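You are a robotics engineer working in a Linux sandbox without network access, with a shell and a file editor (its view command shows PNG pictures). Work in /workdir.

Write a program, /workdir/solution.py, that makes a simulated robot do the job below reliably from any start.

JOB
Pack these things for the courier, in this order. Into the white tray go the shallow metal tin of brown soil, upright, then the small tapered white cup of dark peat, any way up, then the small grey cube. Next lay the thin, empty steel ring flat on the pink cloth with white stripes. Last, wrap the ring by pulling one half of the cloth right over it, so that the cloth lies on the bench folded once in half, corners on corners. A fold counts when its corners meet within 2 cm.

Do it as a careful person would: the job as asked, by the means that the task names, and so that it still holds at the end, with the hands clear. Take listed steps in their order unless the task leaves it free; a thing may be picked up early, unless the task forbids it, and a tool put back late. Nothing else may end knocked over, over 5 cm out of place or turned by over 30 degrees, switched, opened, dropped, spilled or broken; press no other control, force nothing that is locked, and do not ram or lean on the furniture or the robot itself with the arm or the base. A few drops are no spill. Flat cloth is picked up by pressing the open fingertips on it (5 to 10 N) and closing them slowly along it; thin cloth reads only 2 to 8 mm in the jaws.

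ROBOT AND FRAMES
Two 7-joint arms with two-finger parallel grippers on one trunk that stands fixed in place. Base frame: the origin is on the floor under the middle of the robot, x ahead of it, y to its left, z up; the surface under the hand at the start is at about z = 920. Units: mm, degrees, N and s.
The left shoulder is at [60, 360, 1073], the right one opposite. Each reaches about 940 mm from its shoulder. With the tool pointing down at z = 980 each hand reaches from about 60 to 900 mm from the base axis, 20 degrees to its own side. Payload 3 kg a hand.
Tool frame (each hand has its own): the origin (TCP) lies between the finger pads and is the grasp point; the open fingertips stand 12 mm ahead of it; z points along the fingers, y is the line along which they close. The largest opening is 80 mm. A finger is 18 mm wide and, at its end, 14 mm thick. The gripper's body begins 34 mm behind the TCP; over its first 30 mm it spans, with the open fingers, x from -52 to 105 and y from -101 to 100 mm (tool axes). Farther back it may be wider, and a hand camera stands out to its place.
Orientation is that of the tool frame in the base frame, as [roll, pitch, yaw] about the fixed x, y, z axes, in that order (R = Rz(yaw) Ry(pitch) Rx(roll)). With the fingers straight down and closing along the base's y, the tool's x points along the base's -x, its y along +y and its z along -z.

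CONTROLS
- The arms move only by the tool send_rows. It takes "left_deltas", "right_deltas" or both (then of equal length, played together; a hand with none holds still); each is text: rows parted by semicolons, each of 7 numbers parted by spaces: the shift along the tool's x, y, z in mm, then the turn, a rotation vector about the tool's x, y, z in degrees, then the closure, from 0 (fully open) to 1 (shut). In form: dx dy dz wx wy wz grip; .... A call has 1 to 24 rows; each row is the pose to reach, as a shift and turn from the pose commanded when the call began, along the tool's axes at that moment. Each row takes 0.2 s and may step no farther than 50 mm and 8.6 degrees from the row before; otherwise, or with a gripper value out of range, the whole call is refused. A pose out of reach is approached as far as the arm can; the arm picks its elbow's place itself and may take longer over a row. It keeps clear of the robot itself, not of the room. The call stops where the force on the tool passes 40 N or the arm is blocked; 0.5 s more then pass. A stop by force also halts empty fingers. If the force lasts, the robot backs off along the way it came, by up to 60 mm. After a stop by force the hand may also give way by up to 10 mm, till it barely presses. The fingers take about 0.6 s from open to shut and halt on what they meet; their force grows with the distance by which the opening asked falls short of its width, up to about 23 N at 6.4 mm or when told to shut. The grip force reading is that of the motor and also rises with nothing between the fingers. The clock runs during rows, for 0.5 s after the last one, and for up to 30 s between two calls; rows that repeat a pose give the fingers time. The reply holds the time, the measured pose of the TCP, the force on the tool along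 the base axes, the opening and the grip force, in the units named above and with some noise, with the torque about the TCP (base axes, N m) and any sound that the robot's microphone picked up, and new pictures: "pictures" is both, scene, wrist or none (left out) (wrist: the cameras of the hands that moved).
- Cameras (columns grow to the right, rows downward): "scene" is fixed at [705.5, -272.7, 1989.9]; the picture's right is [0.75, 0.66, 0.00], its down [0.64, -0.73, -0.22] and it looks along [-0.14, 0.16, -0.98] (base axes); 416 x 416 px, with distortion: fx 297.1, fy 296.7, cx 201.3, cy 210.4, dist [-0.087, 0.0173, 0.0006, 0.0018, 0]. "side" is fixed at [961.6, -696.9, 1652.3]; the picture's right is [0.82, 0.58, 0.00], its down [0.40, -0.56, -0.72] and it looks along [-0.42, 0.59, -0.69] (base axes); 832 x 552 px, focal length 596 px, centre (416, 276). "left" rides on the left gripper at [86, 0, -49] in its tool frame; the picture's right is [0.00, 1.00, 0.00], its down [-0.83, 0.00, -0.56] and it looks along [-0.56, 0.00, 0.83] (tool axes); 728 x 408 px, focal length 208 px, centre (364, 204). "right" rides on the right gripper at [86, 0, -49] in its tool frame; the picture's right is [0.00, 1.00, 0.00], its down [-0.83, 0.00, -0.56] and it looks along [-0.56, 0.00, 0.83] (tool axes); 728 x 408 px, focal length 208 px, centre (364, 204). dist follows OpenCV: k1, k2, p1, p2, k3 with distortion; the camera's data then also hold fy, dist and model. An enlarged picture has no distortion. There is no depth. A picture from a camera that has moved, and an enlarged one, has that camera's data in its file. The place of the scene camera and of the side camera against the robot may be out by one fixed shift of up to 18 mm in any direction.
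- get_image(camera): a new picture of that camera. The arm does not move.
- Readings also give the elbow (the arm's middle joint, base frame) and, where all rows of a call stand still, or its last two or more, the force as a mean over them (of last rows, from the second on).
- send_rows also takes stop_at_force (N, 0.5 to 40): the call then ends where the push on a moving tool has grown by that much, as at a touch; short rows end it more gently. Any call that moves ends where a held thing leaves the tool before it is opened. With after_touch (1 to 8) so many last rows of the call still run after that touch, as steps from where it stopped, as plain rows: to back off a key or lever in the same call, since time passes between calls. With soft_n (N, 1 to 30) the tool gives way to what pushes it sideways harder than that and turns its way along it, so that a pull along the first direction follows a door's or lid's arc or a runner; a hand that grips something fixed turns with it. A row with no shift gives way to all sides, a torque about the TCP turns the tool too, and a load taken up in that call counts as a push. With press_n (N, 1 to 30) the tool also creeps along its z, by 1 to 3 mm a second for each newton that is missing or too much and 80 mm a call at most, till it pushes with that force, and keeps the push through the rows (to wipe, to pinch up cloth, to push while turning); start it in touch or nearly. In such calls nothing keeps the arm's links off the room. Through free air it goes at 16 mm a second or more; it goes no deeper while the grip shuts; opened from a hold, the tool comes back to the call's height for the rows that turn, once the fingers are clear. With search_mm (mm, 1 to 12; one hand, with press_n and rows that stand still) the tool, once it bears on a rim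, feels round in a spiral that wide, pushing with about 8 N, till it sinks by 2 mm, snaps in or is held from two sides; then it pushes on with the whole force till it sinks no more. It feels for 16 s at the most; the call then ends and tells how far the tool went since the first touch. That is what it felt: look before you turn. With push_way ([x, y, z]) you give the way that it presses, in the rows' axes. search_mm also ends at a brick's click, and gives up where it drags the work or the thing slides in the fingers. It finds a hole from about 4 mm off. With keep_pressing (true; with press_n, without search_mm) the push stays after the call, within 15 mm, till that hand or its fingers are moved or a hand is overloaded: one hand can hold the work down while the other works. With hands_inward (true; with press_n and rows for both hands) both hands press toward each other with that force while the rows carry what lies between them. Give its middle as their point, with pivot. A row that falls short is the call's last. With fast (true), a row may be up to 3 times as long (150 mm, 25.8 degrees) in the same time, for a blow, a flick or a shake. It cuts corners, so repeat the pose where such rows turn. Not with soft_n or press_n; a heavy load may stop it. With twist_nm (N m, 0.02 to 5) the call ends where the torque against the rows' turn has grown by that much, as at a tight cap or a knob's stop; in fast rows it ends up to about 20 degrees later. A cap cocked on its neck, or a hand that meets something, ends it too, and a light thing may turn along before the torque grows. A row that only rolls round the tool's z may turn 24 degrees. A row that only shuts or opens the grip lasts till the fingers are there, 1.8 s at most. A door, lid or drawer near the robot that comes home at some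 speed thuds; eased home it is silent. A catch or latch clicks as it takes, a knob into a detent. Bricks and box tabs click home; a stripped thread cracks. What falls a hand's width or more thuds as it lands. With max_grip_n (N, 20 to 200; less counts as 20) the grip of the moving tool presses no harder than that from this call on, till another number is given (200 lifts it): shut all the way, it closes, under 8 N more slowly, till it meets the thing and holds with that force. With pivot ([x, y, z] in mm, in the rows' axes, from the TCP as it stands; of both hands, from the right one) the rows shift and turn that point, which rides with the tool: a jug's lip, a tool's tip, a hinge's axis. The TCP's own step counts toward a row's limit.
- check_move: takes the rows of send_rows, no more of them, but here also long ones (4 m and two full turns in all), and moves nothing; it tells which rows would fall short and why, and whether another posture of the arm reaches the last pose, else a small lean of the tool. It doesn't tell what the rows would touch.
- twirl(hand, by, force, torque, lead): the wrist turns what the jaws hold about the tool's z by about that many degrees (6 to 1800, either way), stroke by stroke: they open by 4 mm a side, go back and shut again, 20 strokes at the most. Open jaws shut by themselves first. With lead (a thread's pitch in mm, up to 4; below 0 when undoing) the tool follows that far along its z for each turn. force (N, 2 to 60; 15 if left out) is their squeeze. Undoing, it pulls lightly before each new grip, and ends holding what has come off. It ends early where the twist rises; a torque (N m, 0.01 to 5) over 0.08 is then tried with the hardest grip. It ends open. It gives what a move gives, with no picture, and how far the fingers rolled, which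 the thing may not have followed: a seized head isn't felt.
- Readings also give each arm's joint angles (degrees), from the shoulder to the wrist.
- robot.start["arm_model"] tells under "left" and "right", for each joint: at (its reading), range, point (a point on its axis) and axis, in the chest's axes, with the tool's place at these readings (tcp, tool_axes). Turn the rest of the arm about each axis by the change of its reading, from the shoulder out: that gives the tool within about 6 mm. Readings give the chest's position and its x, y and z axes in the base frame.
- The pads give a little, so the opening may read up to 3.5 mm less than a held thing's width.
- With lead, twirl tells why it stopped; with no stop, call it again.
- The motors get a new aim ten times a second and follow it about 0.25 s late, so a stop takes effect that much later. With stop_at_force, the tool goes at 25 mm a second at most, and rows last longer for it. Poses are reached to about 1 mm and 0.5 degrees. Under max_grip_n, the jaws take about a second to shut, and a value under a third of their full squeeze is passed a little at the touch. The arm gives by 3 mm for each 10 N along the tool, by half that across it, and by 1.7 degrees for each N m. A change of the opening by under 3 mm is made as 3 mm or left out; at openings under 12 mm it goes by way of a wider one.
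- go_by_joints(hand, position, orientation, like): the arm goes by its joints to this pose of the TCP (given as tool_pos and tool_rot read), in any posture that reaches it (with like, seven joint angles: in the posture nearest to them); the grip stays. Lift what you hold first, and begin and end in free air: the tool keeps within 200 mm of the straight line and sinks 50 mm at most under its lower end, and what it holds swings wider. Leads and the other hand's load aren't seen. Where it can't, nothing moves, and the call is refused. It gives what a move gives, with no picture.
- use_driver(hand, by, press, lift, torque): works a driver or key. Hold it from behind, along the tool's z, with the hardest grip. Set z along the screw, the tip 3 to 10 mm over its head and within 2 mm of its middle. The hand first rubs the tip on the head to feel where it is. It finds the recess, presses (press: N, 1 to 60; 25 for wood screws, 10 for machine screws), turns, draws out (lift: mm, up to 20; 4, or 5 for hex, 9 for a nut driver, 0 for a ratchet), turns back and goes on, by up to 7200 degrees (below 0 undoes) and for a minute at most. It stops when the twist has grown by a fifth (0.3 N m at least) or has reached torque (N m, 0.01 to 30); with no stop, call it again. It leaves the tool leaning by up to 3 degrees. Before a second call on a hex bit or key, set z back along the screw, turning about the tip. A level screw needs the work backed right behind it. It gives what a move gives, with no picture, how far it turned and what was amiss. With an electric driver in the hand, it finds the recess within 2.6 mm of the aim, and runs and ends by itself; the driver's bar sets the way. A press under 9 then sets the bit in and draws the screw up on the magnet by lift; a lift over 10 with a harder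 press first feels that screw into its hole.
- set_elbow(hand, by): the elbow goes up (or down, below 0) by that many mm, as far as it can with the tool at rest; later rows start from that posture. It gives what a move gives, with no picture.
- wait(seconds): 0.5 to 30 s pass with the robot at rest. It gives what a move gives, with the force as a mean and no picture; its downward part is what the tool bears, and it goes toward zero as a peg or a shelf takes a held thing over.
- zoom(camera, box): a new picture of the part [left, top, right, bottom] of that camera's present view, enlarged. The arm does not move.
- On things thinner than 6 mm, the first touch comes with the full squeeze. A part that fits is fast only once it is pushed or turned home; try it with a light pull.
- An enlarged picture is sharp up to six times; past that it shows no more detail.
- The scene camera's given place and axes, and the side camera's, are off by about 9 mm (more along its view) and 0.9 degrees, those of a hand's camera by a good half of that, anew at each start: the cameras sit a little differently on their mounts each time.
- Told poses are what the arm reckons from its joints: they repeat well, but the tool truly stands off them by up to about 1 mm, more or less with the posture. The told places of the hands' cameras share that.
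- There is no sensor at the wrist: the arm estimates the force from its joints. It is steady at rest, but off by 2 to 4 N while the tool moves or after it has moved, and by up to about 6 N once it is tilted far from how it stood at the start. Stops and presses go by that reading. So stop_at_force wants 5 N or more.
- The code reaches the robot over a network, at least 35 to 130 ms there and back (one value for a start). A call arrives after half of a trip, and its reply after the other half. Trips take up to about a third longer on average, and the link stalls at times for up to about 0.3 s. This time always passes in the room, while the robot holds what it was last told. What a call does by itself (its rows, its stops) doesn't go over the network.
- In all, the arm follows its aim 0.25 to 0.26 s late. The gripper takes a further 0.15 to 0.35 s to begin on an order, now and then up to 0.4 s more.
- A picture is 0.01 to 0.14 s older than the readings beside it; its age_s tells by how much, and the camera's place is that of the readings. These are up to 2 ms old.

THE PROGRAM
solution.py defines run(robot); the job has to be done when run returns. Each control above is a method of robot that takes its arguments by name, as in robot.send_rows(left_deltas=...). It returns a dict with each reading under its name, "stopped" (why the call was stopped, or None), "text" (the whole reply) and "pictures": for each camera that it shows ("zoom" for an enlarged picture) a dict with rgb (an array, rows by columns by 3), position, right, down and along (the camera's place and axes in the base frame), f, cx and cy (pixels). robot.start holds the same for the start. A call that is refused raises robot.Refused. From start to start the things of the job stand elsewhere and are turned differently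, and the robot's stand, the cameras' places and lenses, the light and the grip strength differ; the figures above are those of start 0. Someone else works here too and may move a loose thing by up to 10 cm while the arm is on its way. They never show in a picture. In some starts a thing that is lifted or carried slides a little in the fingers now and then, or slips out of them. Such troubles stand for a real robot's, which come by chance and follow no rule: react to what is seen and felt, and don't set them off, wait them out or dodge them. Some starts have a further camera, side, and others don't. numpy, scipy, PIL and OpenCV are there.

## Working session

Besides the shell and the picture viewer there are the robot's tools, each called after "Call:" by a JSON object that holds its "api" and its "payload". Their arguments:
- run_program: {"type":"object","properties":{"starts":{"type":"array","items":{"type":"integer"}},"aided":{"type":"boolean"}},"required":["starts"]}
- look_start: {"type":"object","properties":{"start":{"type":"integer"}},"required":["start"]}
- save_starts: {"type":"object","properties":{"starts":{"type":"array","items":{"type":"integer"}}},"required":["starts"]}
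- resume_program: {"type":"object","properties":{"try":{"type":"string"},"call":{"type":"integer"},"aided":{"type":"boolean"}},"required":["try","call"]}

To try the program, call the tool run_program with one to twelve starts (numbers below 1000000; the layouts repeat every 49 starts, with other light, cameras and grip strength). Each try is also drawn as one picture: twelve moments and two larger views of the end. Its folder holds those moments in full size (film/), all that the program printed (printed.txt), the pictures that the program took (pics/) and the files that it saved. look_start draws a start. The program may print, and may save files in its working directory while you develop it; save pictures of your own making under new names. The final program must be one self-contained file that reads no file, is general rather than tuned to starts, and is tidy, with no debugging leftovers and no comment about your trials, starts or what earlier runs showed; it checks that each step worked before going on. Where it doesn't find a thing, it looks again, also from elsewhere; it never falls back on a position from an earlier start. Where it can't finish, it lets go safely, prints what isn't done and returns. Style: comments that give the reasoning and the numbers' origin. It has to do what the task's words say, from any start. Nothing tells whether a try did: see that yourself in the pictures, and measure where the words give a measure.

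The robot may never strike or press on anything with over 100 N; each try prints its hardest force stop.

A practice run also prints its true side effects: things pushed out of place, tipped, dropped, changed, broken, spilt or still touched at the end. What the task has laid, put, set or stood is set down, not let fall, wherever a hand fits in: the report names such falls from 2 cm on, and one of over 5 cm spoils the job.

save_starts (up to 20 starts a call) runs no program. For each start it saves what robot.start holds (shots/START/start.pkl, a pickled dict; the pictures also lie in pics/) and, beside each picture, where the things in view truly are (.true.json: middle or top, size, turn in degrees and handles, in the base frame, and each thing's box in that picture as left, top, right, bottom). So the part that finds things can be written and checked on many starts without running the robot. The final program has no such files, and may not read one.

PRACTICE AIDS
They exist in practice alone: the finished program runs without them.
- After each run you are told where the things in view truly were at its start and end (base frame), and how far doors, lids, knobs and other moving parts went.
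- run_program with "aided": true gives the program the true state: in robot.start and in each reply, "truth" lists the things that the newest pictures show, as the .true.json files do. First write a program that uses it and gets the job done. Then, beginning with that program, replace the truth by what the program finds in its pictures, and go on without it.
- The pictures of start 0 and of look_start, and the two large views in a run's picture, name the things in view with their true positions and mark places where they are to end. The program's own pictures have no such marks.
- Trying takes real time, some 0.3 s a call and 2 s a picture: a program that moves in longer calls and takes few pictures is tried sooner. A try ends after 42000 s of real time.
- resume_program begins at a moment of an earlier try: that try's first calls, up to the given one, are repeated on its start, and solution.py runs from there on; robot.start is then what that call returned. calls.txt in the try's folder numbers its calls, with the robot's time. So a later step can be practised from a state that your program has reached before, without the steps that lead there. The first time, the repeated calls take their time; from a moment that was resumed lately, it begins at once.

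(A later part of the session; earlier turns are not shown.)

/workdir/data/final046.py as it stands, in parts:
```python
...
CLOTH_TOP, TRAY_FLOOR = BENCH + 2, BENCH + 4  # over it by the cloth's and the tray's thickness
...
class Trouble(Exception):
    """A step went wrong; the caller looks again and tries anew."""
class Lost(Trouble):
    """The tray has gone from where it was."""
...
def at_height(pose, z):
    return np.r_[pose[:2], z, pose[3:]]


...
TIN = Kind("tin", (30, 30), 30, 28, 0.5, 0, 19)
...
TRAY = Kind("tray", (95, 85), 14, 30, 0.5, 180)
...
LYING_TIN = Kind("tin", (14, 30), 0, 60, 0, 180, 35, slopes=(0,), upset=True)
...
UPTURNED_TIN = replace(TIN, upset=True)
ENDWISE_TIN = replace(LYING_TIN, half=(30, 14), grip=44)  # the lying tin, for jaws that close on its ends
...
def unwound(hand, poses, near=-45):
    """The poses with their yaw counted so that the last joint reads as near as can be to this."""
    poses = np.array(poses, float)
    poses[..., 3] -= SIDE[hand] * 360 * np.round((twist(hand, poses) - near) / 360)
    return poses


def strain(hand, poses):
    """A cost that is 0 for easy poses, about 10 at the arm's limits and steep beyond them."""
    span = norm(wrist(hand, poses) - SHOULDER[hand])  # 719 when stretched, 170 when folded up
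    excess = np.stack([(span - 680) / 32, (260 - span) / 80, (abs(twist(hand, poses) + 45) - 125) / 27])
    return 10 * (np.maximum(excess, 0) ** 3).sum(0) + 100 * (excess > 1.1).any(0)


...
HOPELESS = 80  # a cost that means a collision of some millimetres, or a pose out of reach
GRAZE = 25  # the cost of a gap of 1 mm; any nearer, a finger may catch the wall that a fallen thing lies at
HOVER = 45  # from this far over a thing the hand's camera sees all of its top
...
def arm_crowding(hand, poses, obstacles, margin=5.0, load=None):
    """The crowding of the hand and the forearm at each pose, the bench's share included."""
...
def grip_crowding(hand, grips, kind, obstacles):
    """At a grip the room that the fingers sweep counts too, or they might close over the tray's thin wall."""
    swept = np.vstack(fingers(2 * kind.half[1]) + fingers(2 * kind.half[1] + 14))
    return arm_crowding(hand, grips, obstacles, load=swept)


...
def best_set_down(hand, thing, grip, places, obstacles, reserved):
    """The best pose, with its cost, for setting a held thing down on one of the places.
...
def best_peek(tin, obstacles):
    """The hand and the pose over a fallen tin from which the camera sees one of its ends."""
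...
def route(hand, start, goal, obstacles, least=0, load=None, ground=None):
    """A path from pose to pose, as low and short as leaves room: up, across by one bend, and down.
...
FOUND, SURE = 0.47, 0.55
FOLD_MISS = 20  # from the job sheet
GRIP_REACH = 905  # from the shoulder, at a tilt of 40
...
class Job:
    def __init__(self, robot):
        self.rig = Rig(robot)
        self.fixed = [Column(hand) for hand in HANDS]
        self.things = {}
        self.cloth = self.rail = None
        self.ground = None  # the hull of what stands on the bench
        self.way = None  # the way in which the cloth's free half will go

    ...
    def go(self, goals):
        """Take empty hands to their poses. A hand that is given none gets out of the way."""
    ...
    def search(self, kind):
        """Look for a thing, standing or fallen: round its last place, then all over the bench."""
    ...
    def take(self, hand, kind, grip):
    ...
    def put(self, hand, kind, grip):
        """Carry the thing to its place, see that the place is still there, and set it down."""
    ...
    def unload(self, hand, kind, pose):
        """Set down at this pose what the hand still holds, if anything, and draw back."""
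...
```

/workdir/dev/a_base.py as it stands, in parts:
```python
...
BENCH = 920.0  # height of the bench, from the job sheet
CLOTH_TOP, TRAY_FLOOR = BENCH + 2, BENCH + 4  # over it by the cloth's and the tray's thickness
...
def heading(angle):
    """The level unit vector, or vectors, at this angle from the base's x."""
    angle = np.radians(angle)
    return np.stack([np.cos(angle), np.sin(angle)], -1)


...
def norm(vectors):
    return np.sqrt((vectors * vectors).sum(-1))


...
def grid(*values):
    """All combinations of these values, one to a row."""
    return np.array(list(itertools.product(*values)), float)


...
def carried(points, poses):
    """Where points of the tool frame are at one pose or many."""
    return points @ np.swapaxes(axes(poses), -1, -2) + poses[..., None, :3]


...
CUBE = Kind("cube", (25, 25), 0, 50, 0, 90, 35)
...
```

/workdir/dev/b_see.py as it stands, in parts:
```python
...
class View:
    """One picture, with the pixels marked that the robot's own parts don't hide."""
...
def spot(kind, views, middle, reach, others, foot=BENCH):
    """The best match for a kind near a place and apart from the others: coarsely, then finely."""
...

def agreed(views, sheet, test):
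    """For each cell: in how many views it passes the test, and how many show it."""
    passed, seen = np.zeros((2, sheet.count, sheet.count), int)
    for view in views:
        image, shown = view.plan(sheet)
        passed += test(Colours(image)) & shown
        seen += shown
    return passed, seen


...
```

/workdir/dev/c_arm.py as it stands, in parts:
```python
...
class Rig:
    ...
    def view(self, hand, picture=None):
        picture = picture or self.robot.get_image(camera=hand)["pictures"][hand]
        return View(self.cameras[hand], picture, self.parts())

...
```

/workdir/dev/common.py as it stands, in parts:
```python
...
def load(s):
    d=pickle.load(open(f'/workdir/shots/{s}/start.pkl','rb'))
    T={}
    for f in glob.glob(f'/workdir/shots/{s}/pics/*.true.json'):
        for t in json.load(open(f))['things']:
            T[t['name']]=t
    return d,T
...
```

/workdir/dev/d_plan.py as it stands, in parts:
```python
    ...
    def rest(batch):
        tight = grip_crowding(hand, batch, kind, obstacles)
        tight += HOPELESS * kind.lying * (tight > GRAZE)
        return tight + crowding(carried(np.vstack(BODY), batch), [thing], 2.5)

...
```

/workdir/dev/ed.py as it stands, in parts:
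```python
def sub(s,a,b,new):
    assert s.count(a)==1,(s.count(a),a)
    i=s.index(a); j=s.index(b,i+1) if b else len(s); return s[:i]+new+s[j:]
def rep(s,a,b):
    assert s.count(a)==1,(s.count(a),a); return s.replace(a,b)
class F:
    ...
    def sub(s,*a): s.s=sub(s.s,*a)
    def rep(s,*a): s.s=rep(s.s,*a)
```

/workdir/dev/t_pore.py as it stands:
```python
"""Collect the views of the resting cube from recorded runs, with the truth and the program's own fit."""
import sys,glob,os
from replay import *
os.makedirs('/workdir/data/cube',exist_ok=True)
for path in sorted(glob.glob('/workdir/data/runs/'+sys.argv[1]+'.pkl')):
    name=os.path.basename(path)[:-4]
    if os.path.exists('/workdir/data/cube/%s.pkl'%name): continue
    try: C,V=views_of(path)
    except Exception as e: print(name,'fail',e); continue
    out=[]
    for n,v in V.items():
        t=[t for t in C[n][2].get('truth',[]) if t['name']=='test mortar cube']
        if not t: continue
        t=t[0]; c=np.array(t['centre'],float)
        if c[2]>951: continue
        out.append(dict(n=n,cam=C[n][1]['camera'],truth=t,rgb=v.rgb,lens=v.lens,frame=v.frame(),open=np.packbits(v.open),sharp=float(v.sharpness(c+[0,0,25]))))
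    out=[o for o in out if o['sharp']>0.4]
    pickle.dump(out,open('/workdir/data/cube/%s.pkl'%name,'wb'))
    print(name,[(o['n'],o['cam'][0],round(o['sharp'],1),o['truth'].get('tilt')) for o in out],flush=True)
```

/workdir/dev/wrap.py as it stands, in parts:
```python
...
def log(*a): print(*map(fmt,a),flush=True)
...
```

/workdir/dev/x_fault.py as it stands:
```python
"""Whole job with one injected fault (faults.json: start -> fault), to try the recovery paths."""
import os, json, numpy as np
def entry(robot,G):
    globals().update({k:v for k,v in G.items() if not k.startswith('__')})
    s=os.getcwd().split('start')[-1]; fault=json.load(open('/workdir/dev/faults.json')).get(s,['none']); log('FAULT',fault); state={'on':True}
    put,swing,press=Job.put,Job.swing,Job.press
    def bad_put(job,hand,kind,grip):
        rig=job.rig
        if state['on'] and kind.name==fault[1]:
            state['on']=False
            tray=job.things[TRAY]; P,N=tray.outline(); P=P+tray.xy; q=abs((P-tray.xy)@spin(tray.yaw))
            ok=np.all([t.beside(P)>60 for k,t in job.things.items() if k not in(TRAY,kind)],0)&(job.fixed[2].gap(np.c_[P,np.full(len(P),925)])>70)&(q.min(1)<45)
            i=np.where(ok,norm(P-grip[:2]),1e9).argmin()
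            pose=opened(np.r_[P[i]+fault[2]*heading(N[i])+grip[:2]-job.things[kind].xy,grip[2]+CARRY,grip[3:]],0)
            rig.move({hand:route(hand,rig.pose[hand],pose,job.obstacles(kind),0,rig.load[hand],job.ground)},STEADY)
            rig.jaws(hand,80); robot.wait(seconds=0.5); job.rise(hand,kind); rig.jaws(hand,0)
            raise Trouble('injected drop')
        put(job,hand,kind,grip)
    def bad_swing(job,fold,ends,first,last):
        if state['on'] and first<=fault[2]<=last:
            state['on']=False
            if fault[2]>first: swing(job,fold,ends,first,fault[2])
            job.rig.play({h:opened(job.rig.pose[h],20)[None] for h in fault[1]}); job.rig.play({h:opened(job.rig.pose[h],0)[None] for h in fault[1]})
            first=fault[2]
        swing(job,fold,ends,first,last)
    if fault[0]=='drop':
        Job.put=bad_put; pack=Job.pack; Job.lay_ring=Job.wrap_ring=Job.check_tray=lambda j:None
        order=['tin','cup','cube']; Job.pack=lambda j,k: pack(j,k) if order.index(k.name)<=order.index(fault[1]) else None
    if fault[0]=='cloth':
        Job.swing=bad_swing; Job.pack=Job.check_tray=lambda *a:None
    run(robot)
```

View /workdir/view/sides.png

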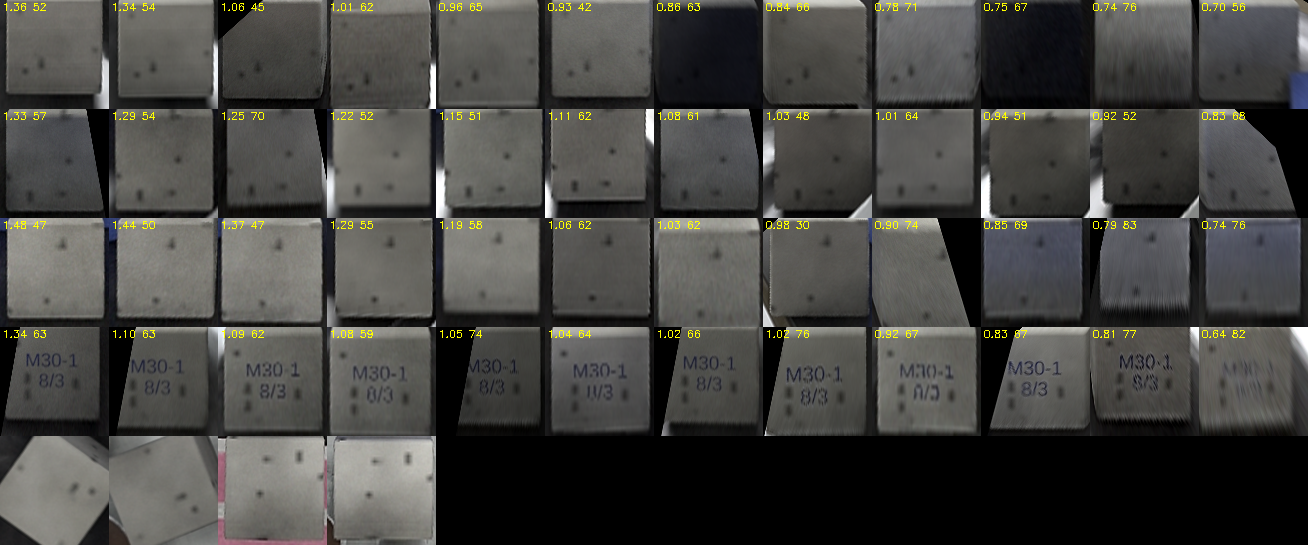

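```bash
cd /workdir/dev; mkdir -p ../data/bak046; cp a_base.py b_see.py c_arm.py d_plan.py e_job.py ../data/bak046/; (timeout 280 python t_pore.py '04[0-4]_*' > /tmp/p1.txt &) ; timeout 280 python t_pore.py '0[23][05]_*' > /tmp/p2.txt; ls ../data/cube | wc -l
cat > t_pore4.py <<'E'
"""Fit the cube as the program does, and keep the raw faces (51 x 51 at 1 mm) for trying comparisons."""
import glob
from replay import *
def view_of(o):
    v=View.__new__(View); v.rgb=o['rgb']; v.lens=o['lens']; v.frame=lambda mount=None:o['frame']
    v.open=np.unpackbits(o['open'])[:v.rgb.shape[0]*v.rgb.shape[1]].reshape(v.rgb.shape[:2]); return v
def raw(view,cube,yaw,tilt):
    span=np.arange(-25,26)
    points=carried(grid(span,span,[-25]),np.r_[cube.xy,cube.foot+25,yaw,tilt])
    place,frame=view.frame(); q=(points-place)@frame@view.lens.T
    px=(q[:,:2]/q[:,2:]).astype(np.float32).reshape(51,51,2)
    return cv2.remap(view.rgb,px,None,cv2.INTER_LINEAR),cv2.remap(view.open,px,None,cv2.INTER_NEAREST).mean()
out=[]
for p in sorted(glob.glob('/workdir/data/cube/*.pkl')):
    O=pickle.load(open(p,'rb')); name=p.split('/')[-1][:-4]
    for o in O:
        t=o['truth']; c=np.array(t['centre'])
        if o['cam']=='scene' or o['sharp']<1.0: continue
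        v=view_of(o); vs=[v]+[view_of(s) for s in O if s['n']==o['n']+1 and s['cam']=='scene']
        cube=spot(CUBE,vs,c[:2],12,[],BENCH if c[2]<947 else TRAY_FLOOR)
        im,op=raw(v,cube,cube.yaw,0)
        if op<0.95 or cube.score<0.4: continue
        out.append(dict(run=name,n=o['n'],face='top' if t['tilt']<5 else 'tipped',im=im,tray=c[2]>947,score=cube.score,err=norm(cube.xy-c[:2]),ang=0))
        if t['tilt']>5: continue
        for k in range(4):
            yaw=cube.yaw+90*k; n=np.r_[-heading(yaw),0]; w=o['frame'][0]-c-25*n; ang=np.degrees(np.arccos(w@n/norm(w)))
            im,op=raw(v,cube,yaw,-90)
            if ang<68 and op>0.98 and c[2]<947: out.append(dict(run=name,n=o['n'],face=int(round((yaw+180-t['yaw'])/90))%4,im=im,ang=ang))
pickle.dump(out,open('/workdir/data/faces.pkl','wb'))
import collections; print(collections.Counter(o['face'] for o in out))
E
timeout 280 python t_pore4.py
```

```text
123
Counter({'top': 243, 2: 30, 1: 21, 3: 15, 0: 12, 'tipped': 4})
```

```bash
cd /workdir/dev; cat > t_pore5.py <<'E'
import pickle,numpy as np,cv2,itertools,sys
F=pickle.load(open('/workdir/data/faces.pkl','rb'))
def blur(i,s): return cv2.GaussianBlur(i,(0,0),s)
def marks(im,half,s1,disc,floor,s2):
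    g=blur(np.log(im[25-half:26+half,25-half:26+half].astype(np.float32).mean(2)+10),s1)
    m=cv2.morphologyEx(g,cv2.MORPH_BLACKHAT,cv2.getStructuringElement(cv2.MORPH_ELLIPSE,(disc,disc)))
    return blur(np.maximum(m-floor,0),s2)
def like(a,b,sh):
    b=np.pad(b,sh)
    return max(cv2.matchTemplate(b,np.rot90(a,k).copy(),cv2.TM_CCORR).max() for k in range(4))/(np.linalg.norm(a)*np.linalg.norm(b)+1e-6)
def test(half,s1,disc,floor,s2,sh,show=False):
    M=[marks(o['im'],half,s1,disc,floor,s2) for o in F]
    refs=[i for i,o in enumerate(F) if o['face']=='top' and not o['tray']]
    rng=np.random.default_rng(0)
    same=[(like(M[i],M[j],sh),i,j) for i in refs for j,o in enumerate(F) if j!=i and o['face']=='top' and o['run']==F[i]['run']]
    cross=[(like(M[i],M[j],sh),i,j) for i in refs for j in rng.choice([j for j,o in enumerate(F) if o['face']=='top'],6) if j!=i]
    other=[(like(M[i],M[j],sh),i,j) for j,o in enumerate(F) if o['face']!='top' for i in rng.choice(refs,10)]
    sides=[(like(M[i],M[j],sh),i,j) for i,a in enumerate(F) for j,b in enumerate(F) if i<j and a['face']==b['face'] and a['face'] in(0,1,2)]
    pc=lambda x,q:np.percentile([v[0] for v in x],q).round(2)
    print((half,s1,disc,floor,s2,sh),'same',pc(same,[0,1,5,50]),'cross',pc(cross,[0,1,5,50]),'sides',pc(sides,[0,5,20,50]),'other',pc(other,[50,95,99,100]),flush=True)
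    if show:
        T=[]
        for L in (sorted(same)[:10],sorted(other)[-10:],sorted(sides)[:200:20]):
            for k in(1,2):
                T.append(np.hstack([cv2.putText(cv2.resize(F[x[k]]['im'],None,fx=2.5,fy=2.5),'%.2f %s'%(x[0],F[x[k]]['run']),(2,10),0,.35,(255,255,0),1) for x in L]))
        cv2.imwrite('/workdir/view/faces.png',np.vstack(T)[...,::-1])
if __name__=='__main__':
    for half in(21,22,23):
        for s1,disc in((1,9),(1.3,9),(1.3,11)):
            for floor in(0.02,0.04): test(half,s1,disc,floor,1.5,4)
    test(22,1,9,0.03,1.5,4,True)
E
python t_pore5.py
```

```text
(21, 1, 9, 0.02, 1.5, 4) same [0.6  0.63 0.82 0.98] cross [0.49 0.63 0.92 0.97] sides [0.19 0.61 0.8  0.95] other [0.34 0.79 0.81 0.83]
(21, 1, 9, 0.04, 1.5, 4) same [0.64 0.66 0.84 0.98] cross [0.47 0.66 0.93 0.98] sides [0.16 0.59 0.8  0.96] other [0.34 0.83 0.85 0.86]
(21, 1.3, 9, 0.02, 1.5, 4) same [0.61 0.63 0.81 0.98] cross [0.51 0.63 0.9  0.97] sides [0.17 0.6  0.8  0.95] other [0.33 0.8  0.82 0.84]
(21, 1.3, 9, 0.04, 1.5, 4) same [0.65 0.67 0.83 0.98] cross [0.48 0.67 0.92 0.98] sides [0.13 0.57 0.82 0.96] other [0.32 0.85 0.87 0.88]
(21, 1.3, 11, 0.02, 1.5, 4) same [0.58 0.6  0.81 0.97] cross [0.52 0.61 0.85 0.96] sides [0.18 0.59 0.8  0.92] other [0.33 0.77 0.8  0.82]
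(21, 1.3, 11, 0.04, 1.5, 4) same [0.62 0.65 0.84 0.98] cross [0.47 0.65 0.91 0.97] sides [0.14 0.56 0.79 0.94] other [0.31 0.83 0.86 0.87]
(22, 1, 9, 0.02, 1.5, 4) same [0.53 0.58 0.73 0.98] cross [0.25 0.42 0.77 0.98] sides [0.16 0.29 0.49 0.8 ] other [0.34 0.78 0.8  0.82]
(22, 1, 9, 0.04, 1.5, 4) same [0.53 0.58 0.73 0.98] cross [0.24 0.42 0.78 0.98] sides [0.09 0.2  0.42 0.76] other [0.34 0.82 0.84 0.85]
(22, 1.3, 9, 0.02, 1.5, 4) same [0.57 0.61 0.74 0.98] cross [0.28 0.45 0.76 0.98] sides [0.13 0.27 0.46 0.78] other [0.34 0.79 0.82 0.83]
(22, 1.3, 9, 0.04, 1.5, 4) same [0.56 0.61 0.75 0.98] cross [0.27 0.45 0.78 0.98] sides [0.08 0.2  0.4  0.74] other [0.34 0.84 0.86 0.87]
(22, 1.3, 11, 0.02, 1.5, 4) same [0.55 0.61 0.74 0.97] cross [0.29 0.47 0.75 0.96] sides [0.13 0.32 0.52 0.8 ] other [0.34 0.77 0.79 0.81]
(22, 1.3, 11, 0.04, 1.5, 4) same [0.56 0.61 0.76 0.98] cross [0.28 0.46 0.78 0.98] sides [0.09 0.23 0.42 0.76] other [0.33 0.82 0.84 0.85]
(23, 1, 9, 0.02, 1.5, 4) same [0.4  0.4  0.64 0.97] cross [0.17 0.26 0.67 0.95] sides [0.22 0.32 0.56 0.84] other [0.31 0.7  0.76 0.77]
(23, 1, 9, 0.04, 1.5, 4) same [0.39 0.39 0.64 0.97] cross [0.16 0.25 0.68 0.96] sides [0.14 0.25 0.48 0.81] other [0.31 0.76 0.79 0.82]
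(23, 1.3, 9, 0.02, 1.5, 4) same [0.42 0.45 0.62 0.97] cross [0.18 0.27 0.68 0.95] sides [0.19 0.3  0.54 0.83] other [0.32 0.71 0.77 0.78]
(23, 1.3, 9, 0.04, 1.5, 4) same [0.4  0.43 0.62 0.97] cross [0.17 0.26 0.68 0.96] sides [0.12 0.19 0.44 0.79] other [0.31 0.78 0.82 0.84]
(23, 1.3, 11, 0.02, 1.5, 4) same [0.44 0.46 0.64 0.95] cross [0.21 0.3  0.66 0.92] sides [0.19 0.33 0.57 0.84] other [0.33 0.68 0.74 0.77]
(23, 1.3, 11, 0.04, 1.5, 4) same [0.43 0.44 0.63 0.97] cross [0.2  0.29 0.68 0.95] sides [0.12 0.25 0.47 0.8 ] other [0.31 0.73 0.8  0.82]
(22, 1, 9, 0.03, 1.5, 4) same [0.53 0.58 0.73 0.98] cross [0.25 0.43 0.77 0.98] sides [0.13 0.24 0.44 0.77] other [0.34 0.8  0.82 0.83]
```

View /workdir/view/faces.png

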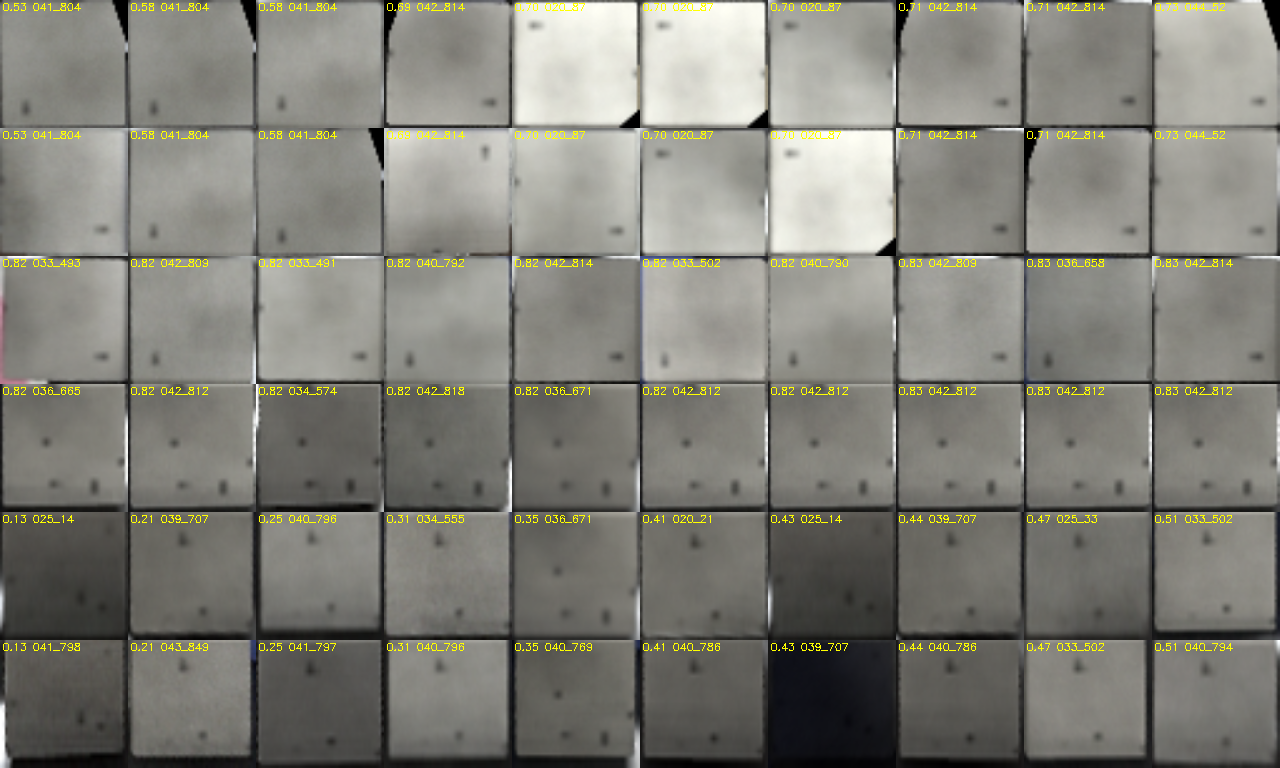

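```bash
cd /workdir/dev; cat > t_pore6.py <<'E'
import t_pore5 as T
from t_pore5 import *
def mk(keep,cap,mode):
    def marks(im,half,s1,disc,floor,s2):
        g=blur(np.log(im[25-half:26+half,25-half:26+half].astype(np.float32).mean(2)+10),s1)
        if mode==0:
            g=np.pad(g,8,'edge')
            m=cv2.morphologyEx(g,cv2.MORPH_BLACKHAT,cv2.getStructuringElement(cv2.MORPH_ELLIPSE,(disc,disc)))[8:-8,8:-8]
        else:  # darker than both neighbours, both ways
            d=disc//2; p=np.pad(g,d,'edge'); n=len(g)
            m=np.min([p[d+a:d+a+n,d+b:d+b+n] for a,b in((d,0),(-d,0),(0,d),(0,-d))],0)-g
        c=half-keep; m=m[c:len(m)-c,c:len(m)-c]
        return blur(np.clip(m-floor,0,cap),s2)
    return marks
if __name__=='__main__':
  for mode in(0,1):
    for keep in(19,20):
        for cap in(0.03,0.06):
            T.marks=mk(keep,cap,mode); print('mode',mode,'keep',keep,'cap',cap)
            for floor in(0.025,0.04): test(22,1,9,floor,1.5,4)
E
python t_pore6.py
```

```text
mode 0 keep 19 cap 0.03
(22, 1, 9, 0.025, 1.5, 4) same [0.87 0.91 0.95 0.98] cross [0.78 0.85 0.91 0.97] sides [0.45 0.82 0.93 0.96] other [0.31 0.65 0.68 0.69]
(22, 1, 9, 0.04, 1.5, 4) same [0.9  0.95 0.96 0.99] cross [0.87 0.91 0.93 0.98] sides [0.5  0.91 0.95 0.97] other [0.29 0.68 0.7  0.72]
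mode 0 keep 19 cap 0.06
(22, 1, 9, 0.025, 1.5, 4) same [0.91 0.94 0.96 0.99] cross [0.86 0.9  0.93 0.97] sides [0.52 0.89 0.95 0.97] other [0.3  0.68 0.7  0.72]
(22, 1, 9, 0.04, 1.5, 4) same [0.9  0.95 0.96 0.99] cross [0.86 0.9  0.93 0.98] sides [0.63 0.93 0.96 0.97] other [0.29 0.7  0.73 0.75]
mode 0 keep 20 cap 0.03
(22, 1, 9, 0.025, 1.5, 4) same [0.87 0.92 0.95 0.98] cross [0.79 0.87 0.91 0.98] sides [0.44 0.8  0.94 0.97] other [0.3  0.65 0.68 0.7 ]
(22, 1, 9, 0.04, 1.5, 4) same [0.94 0.94 0.96 0.99] cross [0.89 0.91 0.93 0.98] sides [0.5  0.88 0.96 0.98] other [0.29 0.67 0.7  0.73]
mode 0 keep 20 cap 0.06
(22, 1, 9, 0.025, 1.5, 4) same [0.92 0.94 0.96 0.99] cross [0.88 0.9  0.92 0.98] sides [0.51 0.87 0.95 0.97] other [0.29 0.67 0.7  0.73]
(22, 1, 9, 0.04, 1.5, 4) same [0.93 0.94 0.95 0.99] cross [0.89 0.91 0.92 0.98] sides [0.61 0.93 0.96 0.98] other [0.29 0.69 0.73 0.77]
mode 1 keep 19 cap 0.03
(22, 1, 9, 0.025, 1.5, 4) same [0.88 0.88 0.93 0.98] cross [0.81 0.86 0.89 0.96] sides [0.67 0.88 0.94 0.96] other [0.42 0.65 0.7  0.73]
(22, 1, 9, 0.04, 1.5, 4) same [0.88 0.88 0.93 0.98] cross [0.81 0.86 0.89 0.97] sides [0.78 0.9  0.94 0.96] other [0.43 0.67 0.71 0.76]
mode 1 keep 19 cap 0.06
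(22, 1, 9, 0.025, 1.5, 4) same [0.88 0.88 0.93 0.98] cross [0.82 0.86 0.89 0.97] sides [0.76 0.9  0.94 0.96] other [0.43 0.66 0.7  0.74]
(22, 1, 9, 0.04, 1.5, 4) same [0.88 0.89 0.93 0.98] cross [0.84 0.86 0.89 0.97] sides [0.81 0.9  0.93 0.96] other [0.45 0.66 0.72 0.75]
mode 1 keep 20 cap 0.03
(22, 1, 9, 0.025, 1.5, 4) same [0.92 0.92 0.93 0.98] cross [0.86 0.89 0.91 0.97] sides [0.64 0.89 0.94 0.96] other [0.43 0.67 0.7  0.76]
(22, 1, 9, 0.04, 1.5, 4) same [0.93 0.93 0.93 0.98] cross [0.88 0.89 0.92 0.97] sides [0.8  0.9  0.94 0.96] other [0.44 0.69 0.72 0.8 ]
mode 1 keep 20 cap 0.06
(22, 1, 9, 0.025, 1.5, 4) same [0.93 0.93 0.93 0.98] cross [0.88 0.89 0.92 0.97] sides [0.77 0.91 0.95 0.97] other [0.45 0.67 0.71 0.77]
(22, 1, 9, 0.04, 1.5, 4) same [0.93 0.93 0.94 0.98] cross [0.87 0.9  0.92 0.97] sides [0.82 0.9  0.94 0.96] other [0.47 0.67 0.73 0.76]
```

```bash
cd /workdir/dev; cat ed.py; cat > /tmp/e1.py <<'E'
from ed import F
with F('b_see.py') as f:
    f.rep('''def agreed(views, sheet, test):''','''def cube_marks(view, cube, yaw, tilt):
    """The pores and the writing on the face of the cube at which a tool with this yaw and tilt would point."""
    span, half = np.arange(-22, 23), CUBE.height / 2  # 1 mm to a cell, ending 3 mm short of the edges
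    points = carried(grid(span, span, [-half]), np.r_[cube.xy, cube.foot + half, yaw, tilt])
    place, frame = view.frame()
    q = ((points - place) @ frame @ view.lens.T).astype(np.float32).reshape(len(span), -1, 3)
    grey = cv2.remap(view.rgb, q[..., :2] / q[..., 2:], None, cv2.INTER_LINEAR).mean(2, dtype=np.float32)
    # A mark is a dark spot under 9 mm wide. The padding makes a dark edge wider than that.
    grey = np.pad(blur(np.log(grey + 10), 1), 8, "edge")
    depth = cv2.morphologyEx(grey, cv2.MORPH_BLACKHAT, cv2.getStructuringElement(cv2.MORPH_ELLIPSE, (9, 9)))
    # The mortar's grain is under 4 % darker. From 7 % on all marks count alike, so a deep one can't outvote the rest.
    return blur(depth[10:-10, 10:-10].clip(0.04, 0.07) - 0.04, 1.5)


def likeness(marks, others):
    """How alike two faces are, 0 to 1, at the best of four turns and of shifts by up to 4 mm."""
    best = max(cv2.matchTemplate(np.pad(others, 4), np.rot90(marks, turns).copy(), cv2.TM_CCORR).max()
               for turns in range(4))
    return best / (np.linalg.norm(marks) * np.linalg.norm(others) + 1e-9)


def agreed(views, sheet, test):''')
E
PYTHONPATH=. python /tmp/e1.py; grep -n "def best_peek" -A48 d_plan.py; grep -n "def stand_tin_up" -A24 e_job.py; grep -n "def bring" -A36 e_job.py
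```

```text
def sub(s,a,b,new):
    assert s.count(a)==1,(s.count(a),a)
    i=s.index(a); j=s.index(b,i+1) if b else len(s); return s[:i]+new+s[j:]
def rep(s,a,b):
    assert s.count(a)==1,(s.count(a),a); return s.replace(a,b)
class F:
    def __init__(s,n): s.n='/workdir/dev/'+n; s.s=open(s.n).read()
    def __enter__(s): return s
    def __exit__(s,t,*a):
        if t is None: open(s.n,'w').write(s.s)
    def sub(s,*a): s.s=sub(s.s,*a)
    def rep(s,*a): s.s=rep(s.s,*a)
124:def best_peek(tin, obstacles):
125-    """The hand and the pose over a fallen tin from which the camera sees one of its ends."""
126-    def cost(option):
127-        hand, pose = option
128-        return strain(hand, pose) + arm_crowding(hand, pose[None], obstacles)[0]
129-
130-    return min(((hand, unwound(hand, np.r_[tin.xy, tin.foot + tin.kind.height + HOVER, tin.yaw + side, 0, 80]))
131-                for hand in HANDS for side in (0, 180)), key=cost)
132-
133-
134-def best_righting(tin, place, obstacles):
135-    """The hand, the shape between its jaws, the grip and the pose for standing a fallen tin up at a place.
136-
137-    The jaws take it across and swing it about their own line, as far as the hand clears the bench.
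138-    Past 25 degrees it tips onto its base anyway; the farther it is swung, the softer it settles.
139-    From upside down it takes two goes, and the first has to pass 65 degrees to lay it on its side.
140-    Where it has rolled against something, the first go only carries it into the open, by its ends.
141-    """
142-    swings = [(180, -15, 50), (180, 0, 50), (0, 40, -25), (0, 20, -25)]  # the camera's side, and two tilts
143-    if tin.kind is UPTURNED_TIN:
144-        swings = [(side, *tilts) for side in range(0, 360, 20) for tilts in ((-25, 50), (50, -25))]
145-    elif tin.kind is LYING_TIN:
146-        swings += [(side, tilt, tilt) for side in (90, 270) for tilt in (-15, 0, 20)]
147-    options = []
148-    # A higher grip clears the tray's rim, but holds less surely.
149-    for hand, (side, tilt, swung), higher in itertools.product(HANDS, swings, (0, 5, 10)):
150-        held = ENDWISE_TIN if swung == tilt else tin.kind
151-        grip = np.r_[tin.xy, tin.foot + held.grip + higher, tin.yaw + side, tilt, 2 * held.half[1] + 14]
152-        z = CLOTH_TOP + higher + (held.grip if held is ENDWISE_TIN else 25)
153-        poses = unwound(hand, [grip, *(np.r_[place, z, yaw, swung, 80] for yaw in range(0, 360, 15))])
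154-        tight = grip_crowding(hand, poses[:1], held, obstacles)[0]
155-        if tight < GRAZE:
156-            costs = strain(hand, poses) + 0.006 * abs(poses[:, 3] - poses[0, 3]) - 0.1 * abs(swung - tilt)
157-            ends = costs[1:] + arm_crowding(hand, poses[1:], obstacles)
158-            cost = costs[0] + tight + ends.min() + 2 * higher + 10 * (held is ENDWISE_TIN)
159-            options.append((cost, hand, held, poses[0], poses[1 + ends.argmin()]))
160-    cost, *best = min(options, key=lambda option: option[0], default=[np.inf])
161-    log("righting", cost, best[:1], [b.half for b in best[1:2]], best[2:])
162-    if cost > HOPELESS:
163-        raise Trouble("the tin has fallen where no hand can stand it up")
164-    return best
165-
166-
167-def route(hand, start, goal, obstacles, least=0, load=None, ground=None):
168-    """A path from pose to pose, as low and short as leaves room: up, across by one bend, and down.
169-
170-    It rises by least or more. A load rather stays over the ground, a hull known to be bench.
171-    """
172-    way = goal - start
201:    def stand_tin_up(self):
202-        """Stand it on the cloth, the one place that is sure to have room for a leaning hand."""
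203-        tin = self.things[TIN]
204-        hand, pose = best_peek(tin, self.obstacles(TIN))
205-        self.go({hand: pose})
206-        views = self.look(tin.xy, hand)
207-        seen = self.update(views, tin.xy)
208-        if TIN not in seen or self.things[TIN].score < FOUND or norm(self.things[TIN].xy - tin.xy) > 25:
209-            return self.search(TIN)
210-        tin = soil_ahead(self.things[TIN], views[0]) if tin.kind is LYING_TIN else self.things[TIN]
211-        hand, held, grip, end = best_righting(tin, self.cloth.middle, self.obstacles(TIN))
212-        self.go({hand: at_height(grip, pose[2])})
213-        with suppress(Trouble):  # the next look tells whether it worked
214-            self.take(hand, held, grip)
215-        self.unload(hand, held, end)
216-        if held is ENDWISE_TIN or held is UPTURNED_TIN:  # it should lie on its side now, and is best seen from near by
217-            return self.note(Thing(LYING_TIN, end[:2], end[3] + 90 * (held is ENDWISE_TIN)))
218-        self.search(TIN)
219-
220-    def approach(self, kind, failed):
221-        """Bring a hand over the thing and see that it is still there. Returns the hand and its grip.
222-
223-        Grips that the arm can't make are added to the failed ones.
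224-        """
225-        for _ in range(10):
336:    def bring(self, kind):
337-        """One step of the packing: do it, look at the result, and do it again if need be."""
338-        for needed in (TRAY, kind):
339-            if needed not in self.things:
340-                self.search(needed)
341-        failed = []
342-        for _ in range(8):
343-            if self.in_place(kind):
344-                return
345-            hand, grip = self.approach(kind, failed)
346-            if self.in_place(kind):  # so the look from near by says
347-                return
348-            kind = self.things[kind].kind  # as it stands or lies now
349-            try:
350-                self.take(hand, kind, grip)
351-                self.put(hand, kind, grip)
352-            except Trouble as trouble:
353-                print(f"Trying again: {trouble}.")
354-                slipped = self.rig.load[hand] is not None and self.rig.width(hand) < kind.half[1]
355-                if not slipped and not isinstance(trouble, Lost):
356-                    failed.append((hand, grip))
357-                self.unload(hand, kind, grip)  # back where it came from
358-                self.search(TRAY if isinstance(trouble, Lost) else kind)
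359-                continue
360-            place = self.things[kind].xy
361-            seen = self.update(self.look(place, hand), place)
362-            if kind not in seen:
363-                self.search(kind)
364-            elif kind is not RING and TRAY not in seen:
365-                self.search(TRAY)
366-        if not self.in_place(kind):
367-            raise Trouble(f"the {kind.name} would not stay where it was put")
368-
369-    def pack(self, kind):
370-        """Put a thing into the tray. Before and after, see to any that should be there and isn't."""
371-        for due in 2 * list(SEATS)[:list(SEATS).index(kind) + 1]:
372-            self.bring(due)
```

```bash
cd /workdir/dev; cat > /tmp/e2.py <<'E'
from ed import F
with F('d_plan.py') as f:
    f.sub('def best_peek(','def route(','''def best_peek(thing, yaws, obstacles):
    """The hand and the pose over a fallen thing, at one of these yaws. The camera sees the side that faces it."""
    def cost(option):
        hand, pose = option
        return strain(hand, pose) + arm_crowding(hand, pose[None], obstacles)[0]

    return min(((hand, unwound(hand, np.r_[thing.xy, thing.foot + thing.kind.height + HOVER, yaw, 0, 80]))
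                for hand in HANDS for yaw in yaws), key=cost)


def best_righting(thing, place, obstacles):
    """The hand, the shape between its jaws, the grip and the pose for setting a thing down with its x upward.

    The jaws take it across and swing it about their own line, as far as the hand clears the bench.
    The tin tips onto its base past 25 degrees, the cube past 45; the farther it is swung, the softer it settles.
    From upside down the tin takes two goes, and the first has to pass 65 degrees to lay it on its side.
    Where it has rolled against something, the first go only carries it into the open, by its ends.
    """
    swings = [(180, -15, 50), (180, 0, 50), (0, 40, -25), (0, 20, -25)]  # the camera's side, and two tilts
    if thing.kind is CUBE:
        swings = [(180, -25, 50), (0, 50, -25)]
    elif thing.kind is UPTURNED_TIN:
        swings = [(side, *tilts) for side in range(0, 360, 20) for tilts in ((-25, 50), (50, -25))]
    elif thing.kind is LYING_TIN:
        swings += [(side, tilt, tilt) for side in (90, 270) for tilt in (-15, 0, 20)]
    options = []
    # A higher grip clears the tray's rim, but holds less surely.
    for hand, (side, tilt, swung), higher in itertools.product(HANDS, swings, (0, 5, 10)):
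        held = ENDWISE_TIN if swung == tilt else thing.kind
        grip = np.r_[thing.xy, thing.foot + held.grip + higher, thing.yaw + side, tilt, 2 * held.half[1] + 14]
        z = CLOTH_TOP + higher + (held.grip if held is ENDWISE_TIN else 25)
        poses = unwound(hand, [grip, *(np.r_[place, z, yaw, swung, 80] for yaw in range(0, 360, 15))])
        tight = grip_crowding(hand, poses[:1], held, obstacles)[0]
        if tight < GRAZE:
            costs = strain(hand, poses) + 0.006 * abs(poses[:, 3] - poses[0, 3]) - 0.1 * abs(swung - tilt)
            ends = costs[1:] + arm_crowding(hand, poses[1:], obstacles)
            cost = costs[0] + tight + ends.min() + 2 * higher + 10 * (held is ENDWISE_TIN)
            options.append((cost, hand, held, poses[0], poses[1 + ends.argmin()]))
    cost, *best = min(options, key=lambda option: option[0], default=[np.inf])
    log("righting", cost, best[:1], [b.half for b in best[1:2]], best[2:])
    if cost > HOPELESS:
        raise Trouble(f"the {thing.kind.name} has fallen where no hand can stand it up")
    return best


''')
with F('e_job.py') as f:
    f.rep('''FOLD_MISS = 20''','''ALIKE = 0.8  # two looks at one face of the cube agree by 0.9 or more, two different faces by about 0.7 at most
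FOLD_MISS = 20''')
    f.rep('''        self.way = None  # the way''','''        self.cube_top = None  # the marks on the face that the cube had up
        self.way = None  # the way''')
    f.rep('''best_peek(tin, self.obstacles(TIN))''','''best_peek(tin, (tin.yaw, tin.yaw + 180), self.obstacles(TIN))''')
    f.rep('''    def approach(self, kind, failed):''','''    def next_cube_move(self):
        """Go over the cube. Returns a hand, its grip and a pose that help to right it; None if it is upright."""
        hand, grip = self.approach(CUBE, [])
        cube, middle, obstacles = self.things[CUBE], self.cloth.middle, self.obstacles(CUBE)
        top = likeness(self.cube_top, cube_marks(self.rig.view(hand), cube, cube.yaw, 0))
        log("cube top", top, cube.xy, cube.yaw, cube.score)
        if top > ALIKE:
            return None
        if norm(cube.xy - middle) > 60:  # on the cloth there is room to look and to lean on all sides
            end = best_set_down(hand, cube, grip, np.r_[middle, CLOTH_TOP][None], obstacles, [])[1]
            if end is None:
                raise Trouble("there is no room for the cube on the cloth")
            return hand, grip, end
        sides = {}
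        for yaw in cube.yaw + np.arange(0, 360, 90):
            hand, pose = best_peek(cube, [yaw], obstacles)
            self.go({hand: pose})
            sides[yaw + 180] = likeness(self.cube_top, cube_marks(self.rig.view(hand), cube, yaw, -90))
            log("cube side", yaw, sides[yaw + 180])
            if sides[yaw + 180] > ALIKE:
                break
        # If no side is the old top, that is underneath, and any roll brings it to a side.
        hand, _, grip, end = best_righting(replace(cube, yaw=max(sides, key=sides.get)), middle, obstacles)
        self.go({hand: at_height(grip, pose[2])})
        return hand, grip, end

    def turn_cube_back(self):
        """The cube may have tumbled in its fall. Roll it till the face that was on top is there again."""
        for _ in range(6):  # one move into the open, two rolls, a look, and two to spare
            try:
                move = self.next_cube_move()
            except Trouble as trouble:
                log("cube trouble", trouble)
                break
            if move is None:
                return
            hand, grip, end = move
            print("The cube lies on another face than it did.")
            with suppress(Trouble):  # the next look tells whether it worked
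                self.take(hand, CUBE, grip)
            self.unload(hand, CUBE, end)
            self.search(CUBE)
        print("Not sure that the cube is the same way up as before; it is packed as it lies.")

    def approach(self, kind, failed):''')
    f.rep('''            kind = self.things[kind].kind  # as it stands or lies now
''','''            kind = self.things[kind].kind  # as it stands or lies now
            if kind is CUBE and self.cube_top is None:
                self.cube_top = cube_marks(self.rig.view(hand), self.things[CUBE], self.things[CUBE].yaw, 0)
''')
    f.rep('''                self.search(TRAY if isinstance(trouble, Lost) else kind)
''','''                self.search(TRAY if isinstance(trouble, Lost) else kind)
                if slipped and kind is CUBE and self.way is None:  # later the cloth isn't free for it
                    self.turn_cube_back()
''')
E
PYTHONPATH=. python /tmp/e2.py && python wrap.py && python - <<'E'
import json
f={"2":["drop","cube",5],"5":["drop","cube",-8],"60":["drop","cube",10],"53":["drop","cube",8],"56":["drop","cube",-12],"65":["drop","cube",14],
   "58":["roll","cube",2],"61":["roll","cube",1]}
json.dump(f,open('faults.json','w'))
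s=open('x_fault.py').read()
s=s.replace("    if fault[0]=='cloth':",'''    def roll_put(job,hand,kind,grip):
        if not(state['on'] and kind is CUBE): return put(job,hand,kind,grip)
        state['on']=False; job.unload(hand,CUBE,best_set_down(hand,job.things[CUBE],grip,np.r_[job.cloth.middle,CLOTH_TOP][None],job.obstacles(CUBE),[])[1]); yaw=None
        for _ in range(fault[2]):
            job.search(CUBE); job.approach(CUBE,[]); c=job.things[CUBE]
            yaw=c.yaw if yaw is None else c.yaw+90*round((yaw-c.yaw)/90)
            hand2,_,g,e=best_righting(replace(c,yaw=yaw),job.cloth.middle,job.obstacles(CUBE)); yaw+=e[3]-g[3]
            job.go({hand2:at_height(g,1015)}); job.take(hand2,CUBE,g); job.unload(hand2,CUBE,e)
        job.search(CUBE); log('INJECTED'); job.turn_cube_back(); raise Lost('injected roll')
    if fault[0]=='roll':
        Job.put=roll_put; Job.lay_ring=Job.wrap_ring=Job.check_tray=lambda j:None
    if fault[0]=='cloth':''')
open('x_fault.py','w').write(s)
E
cat ../data/fault_solution.py; cp ../data/fault_solution.py ../solution.py
```

```text
frozen
import sys; sys.path.insert(0,'/workdir/dev'); import wrap, x_fault
def run(robot): wrap.go(robot, x_fault.entry)
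```

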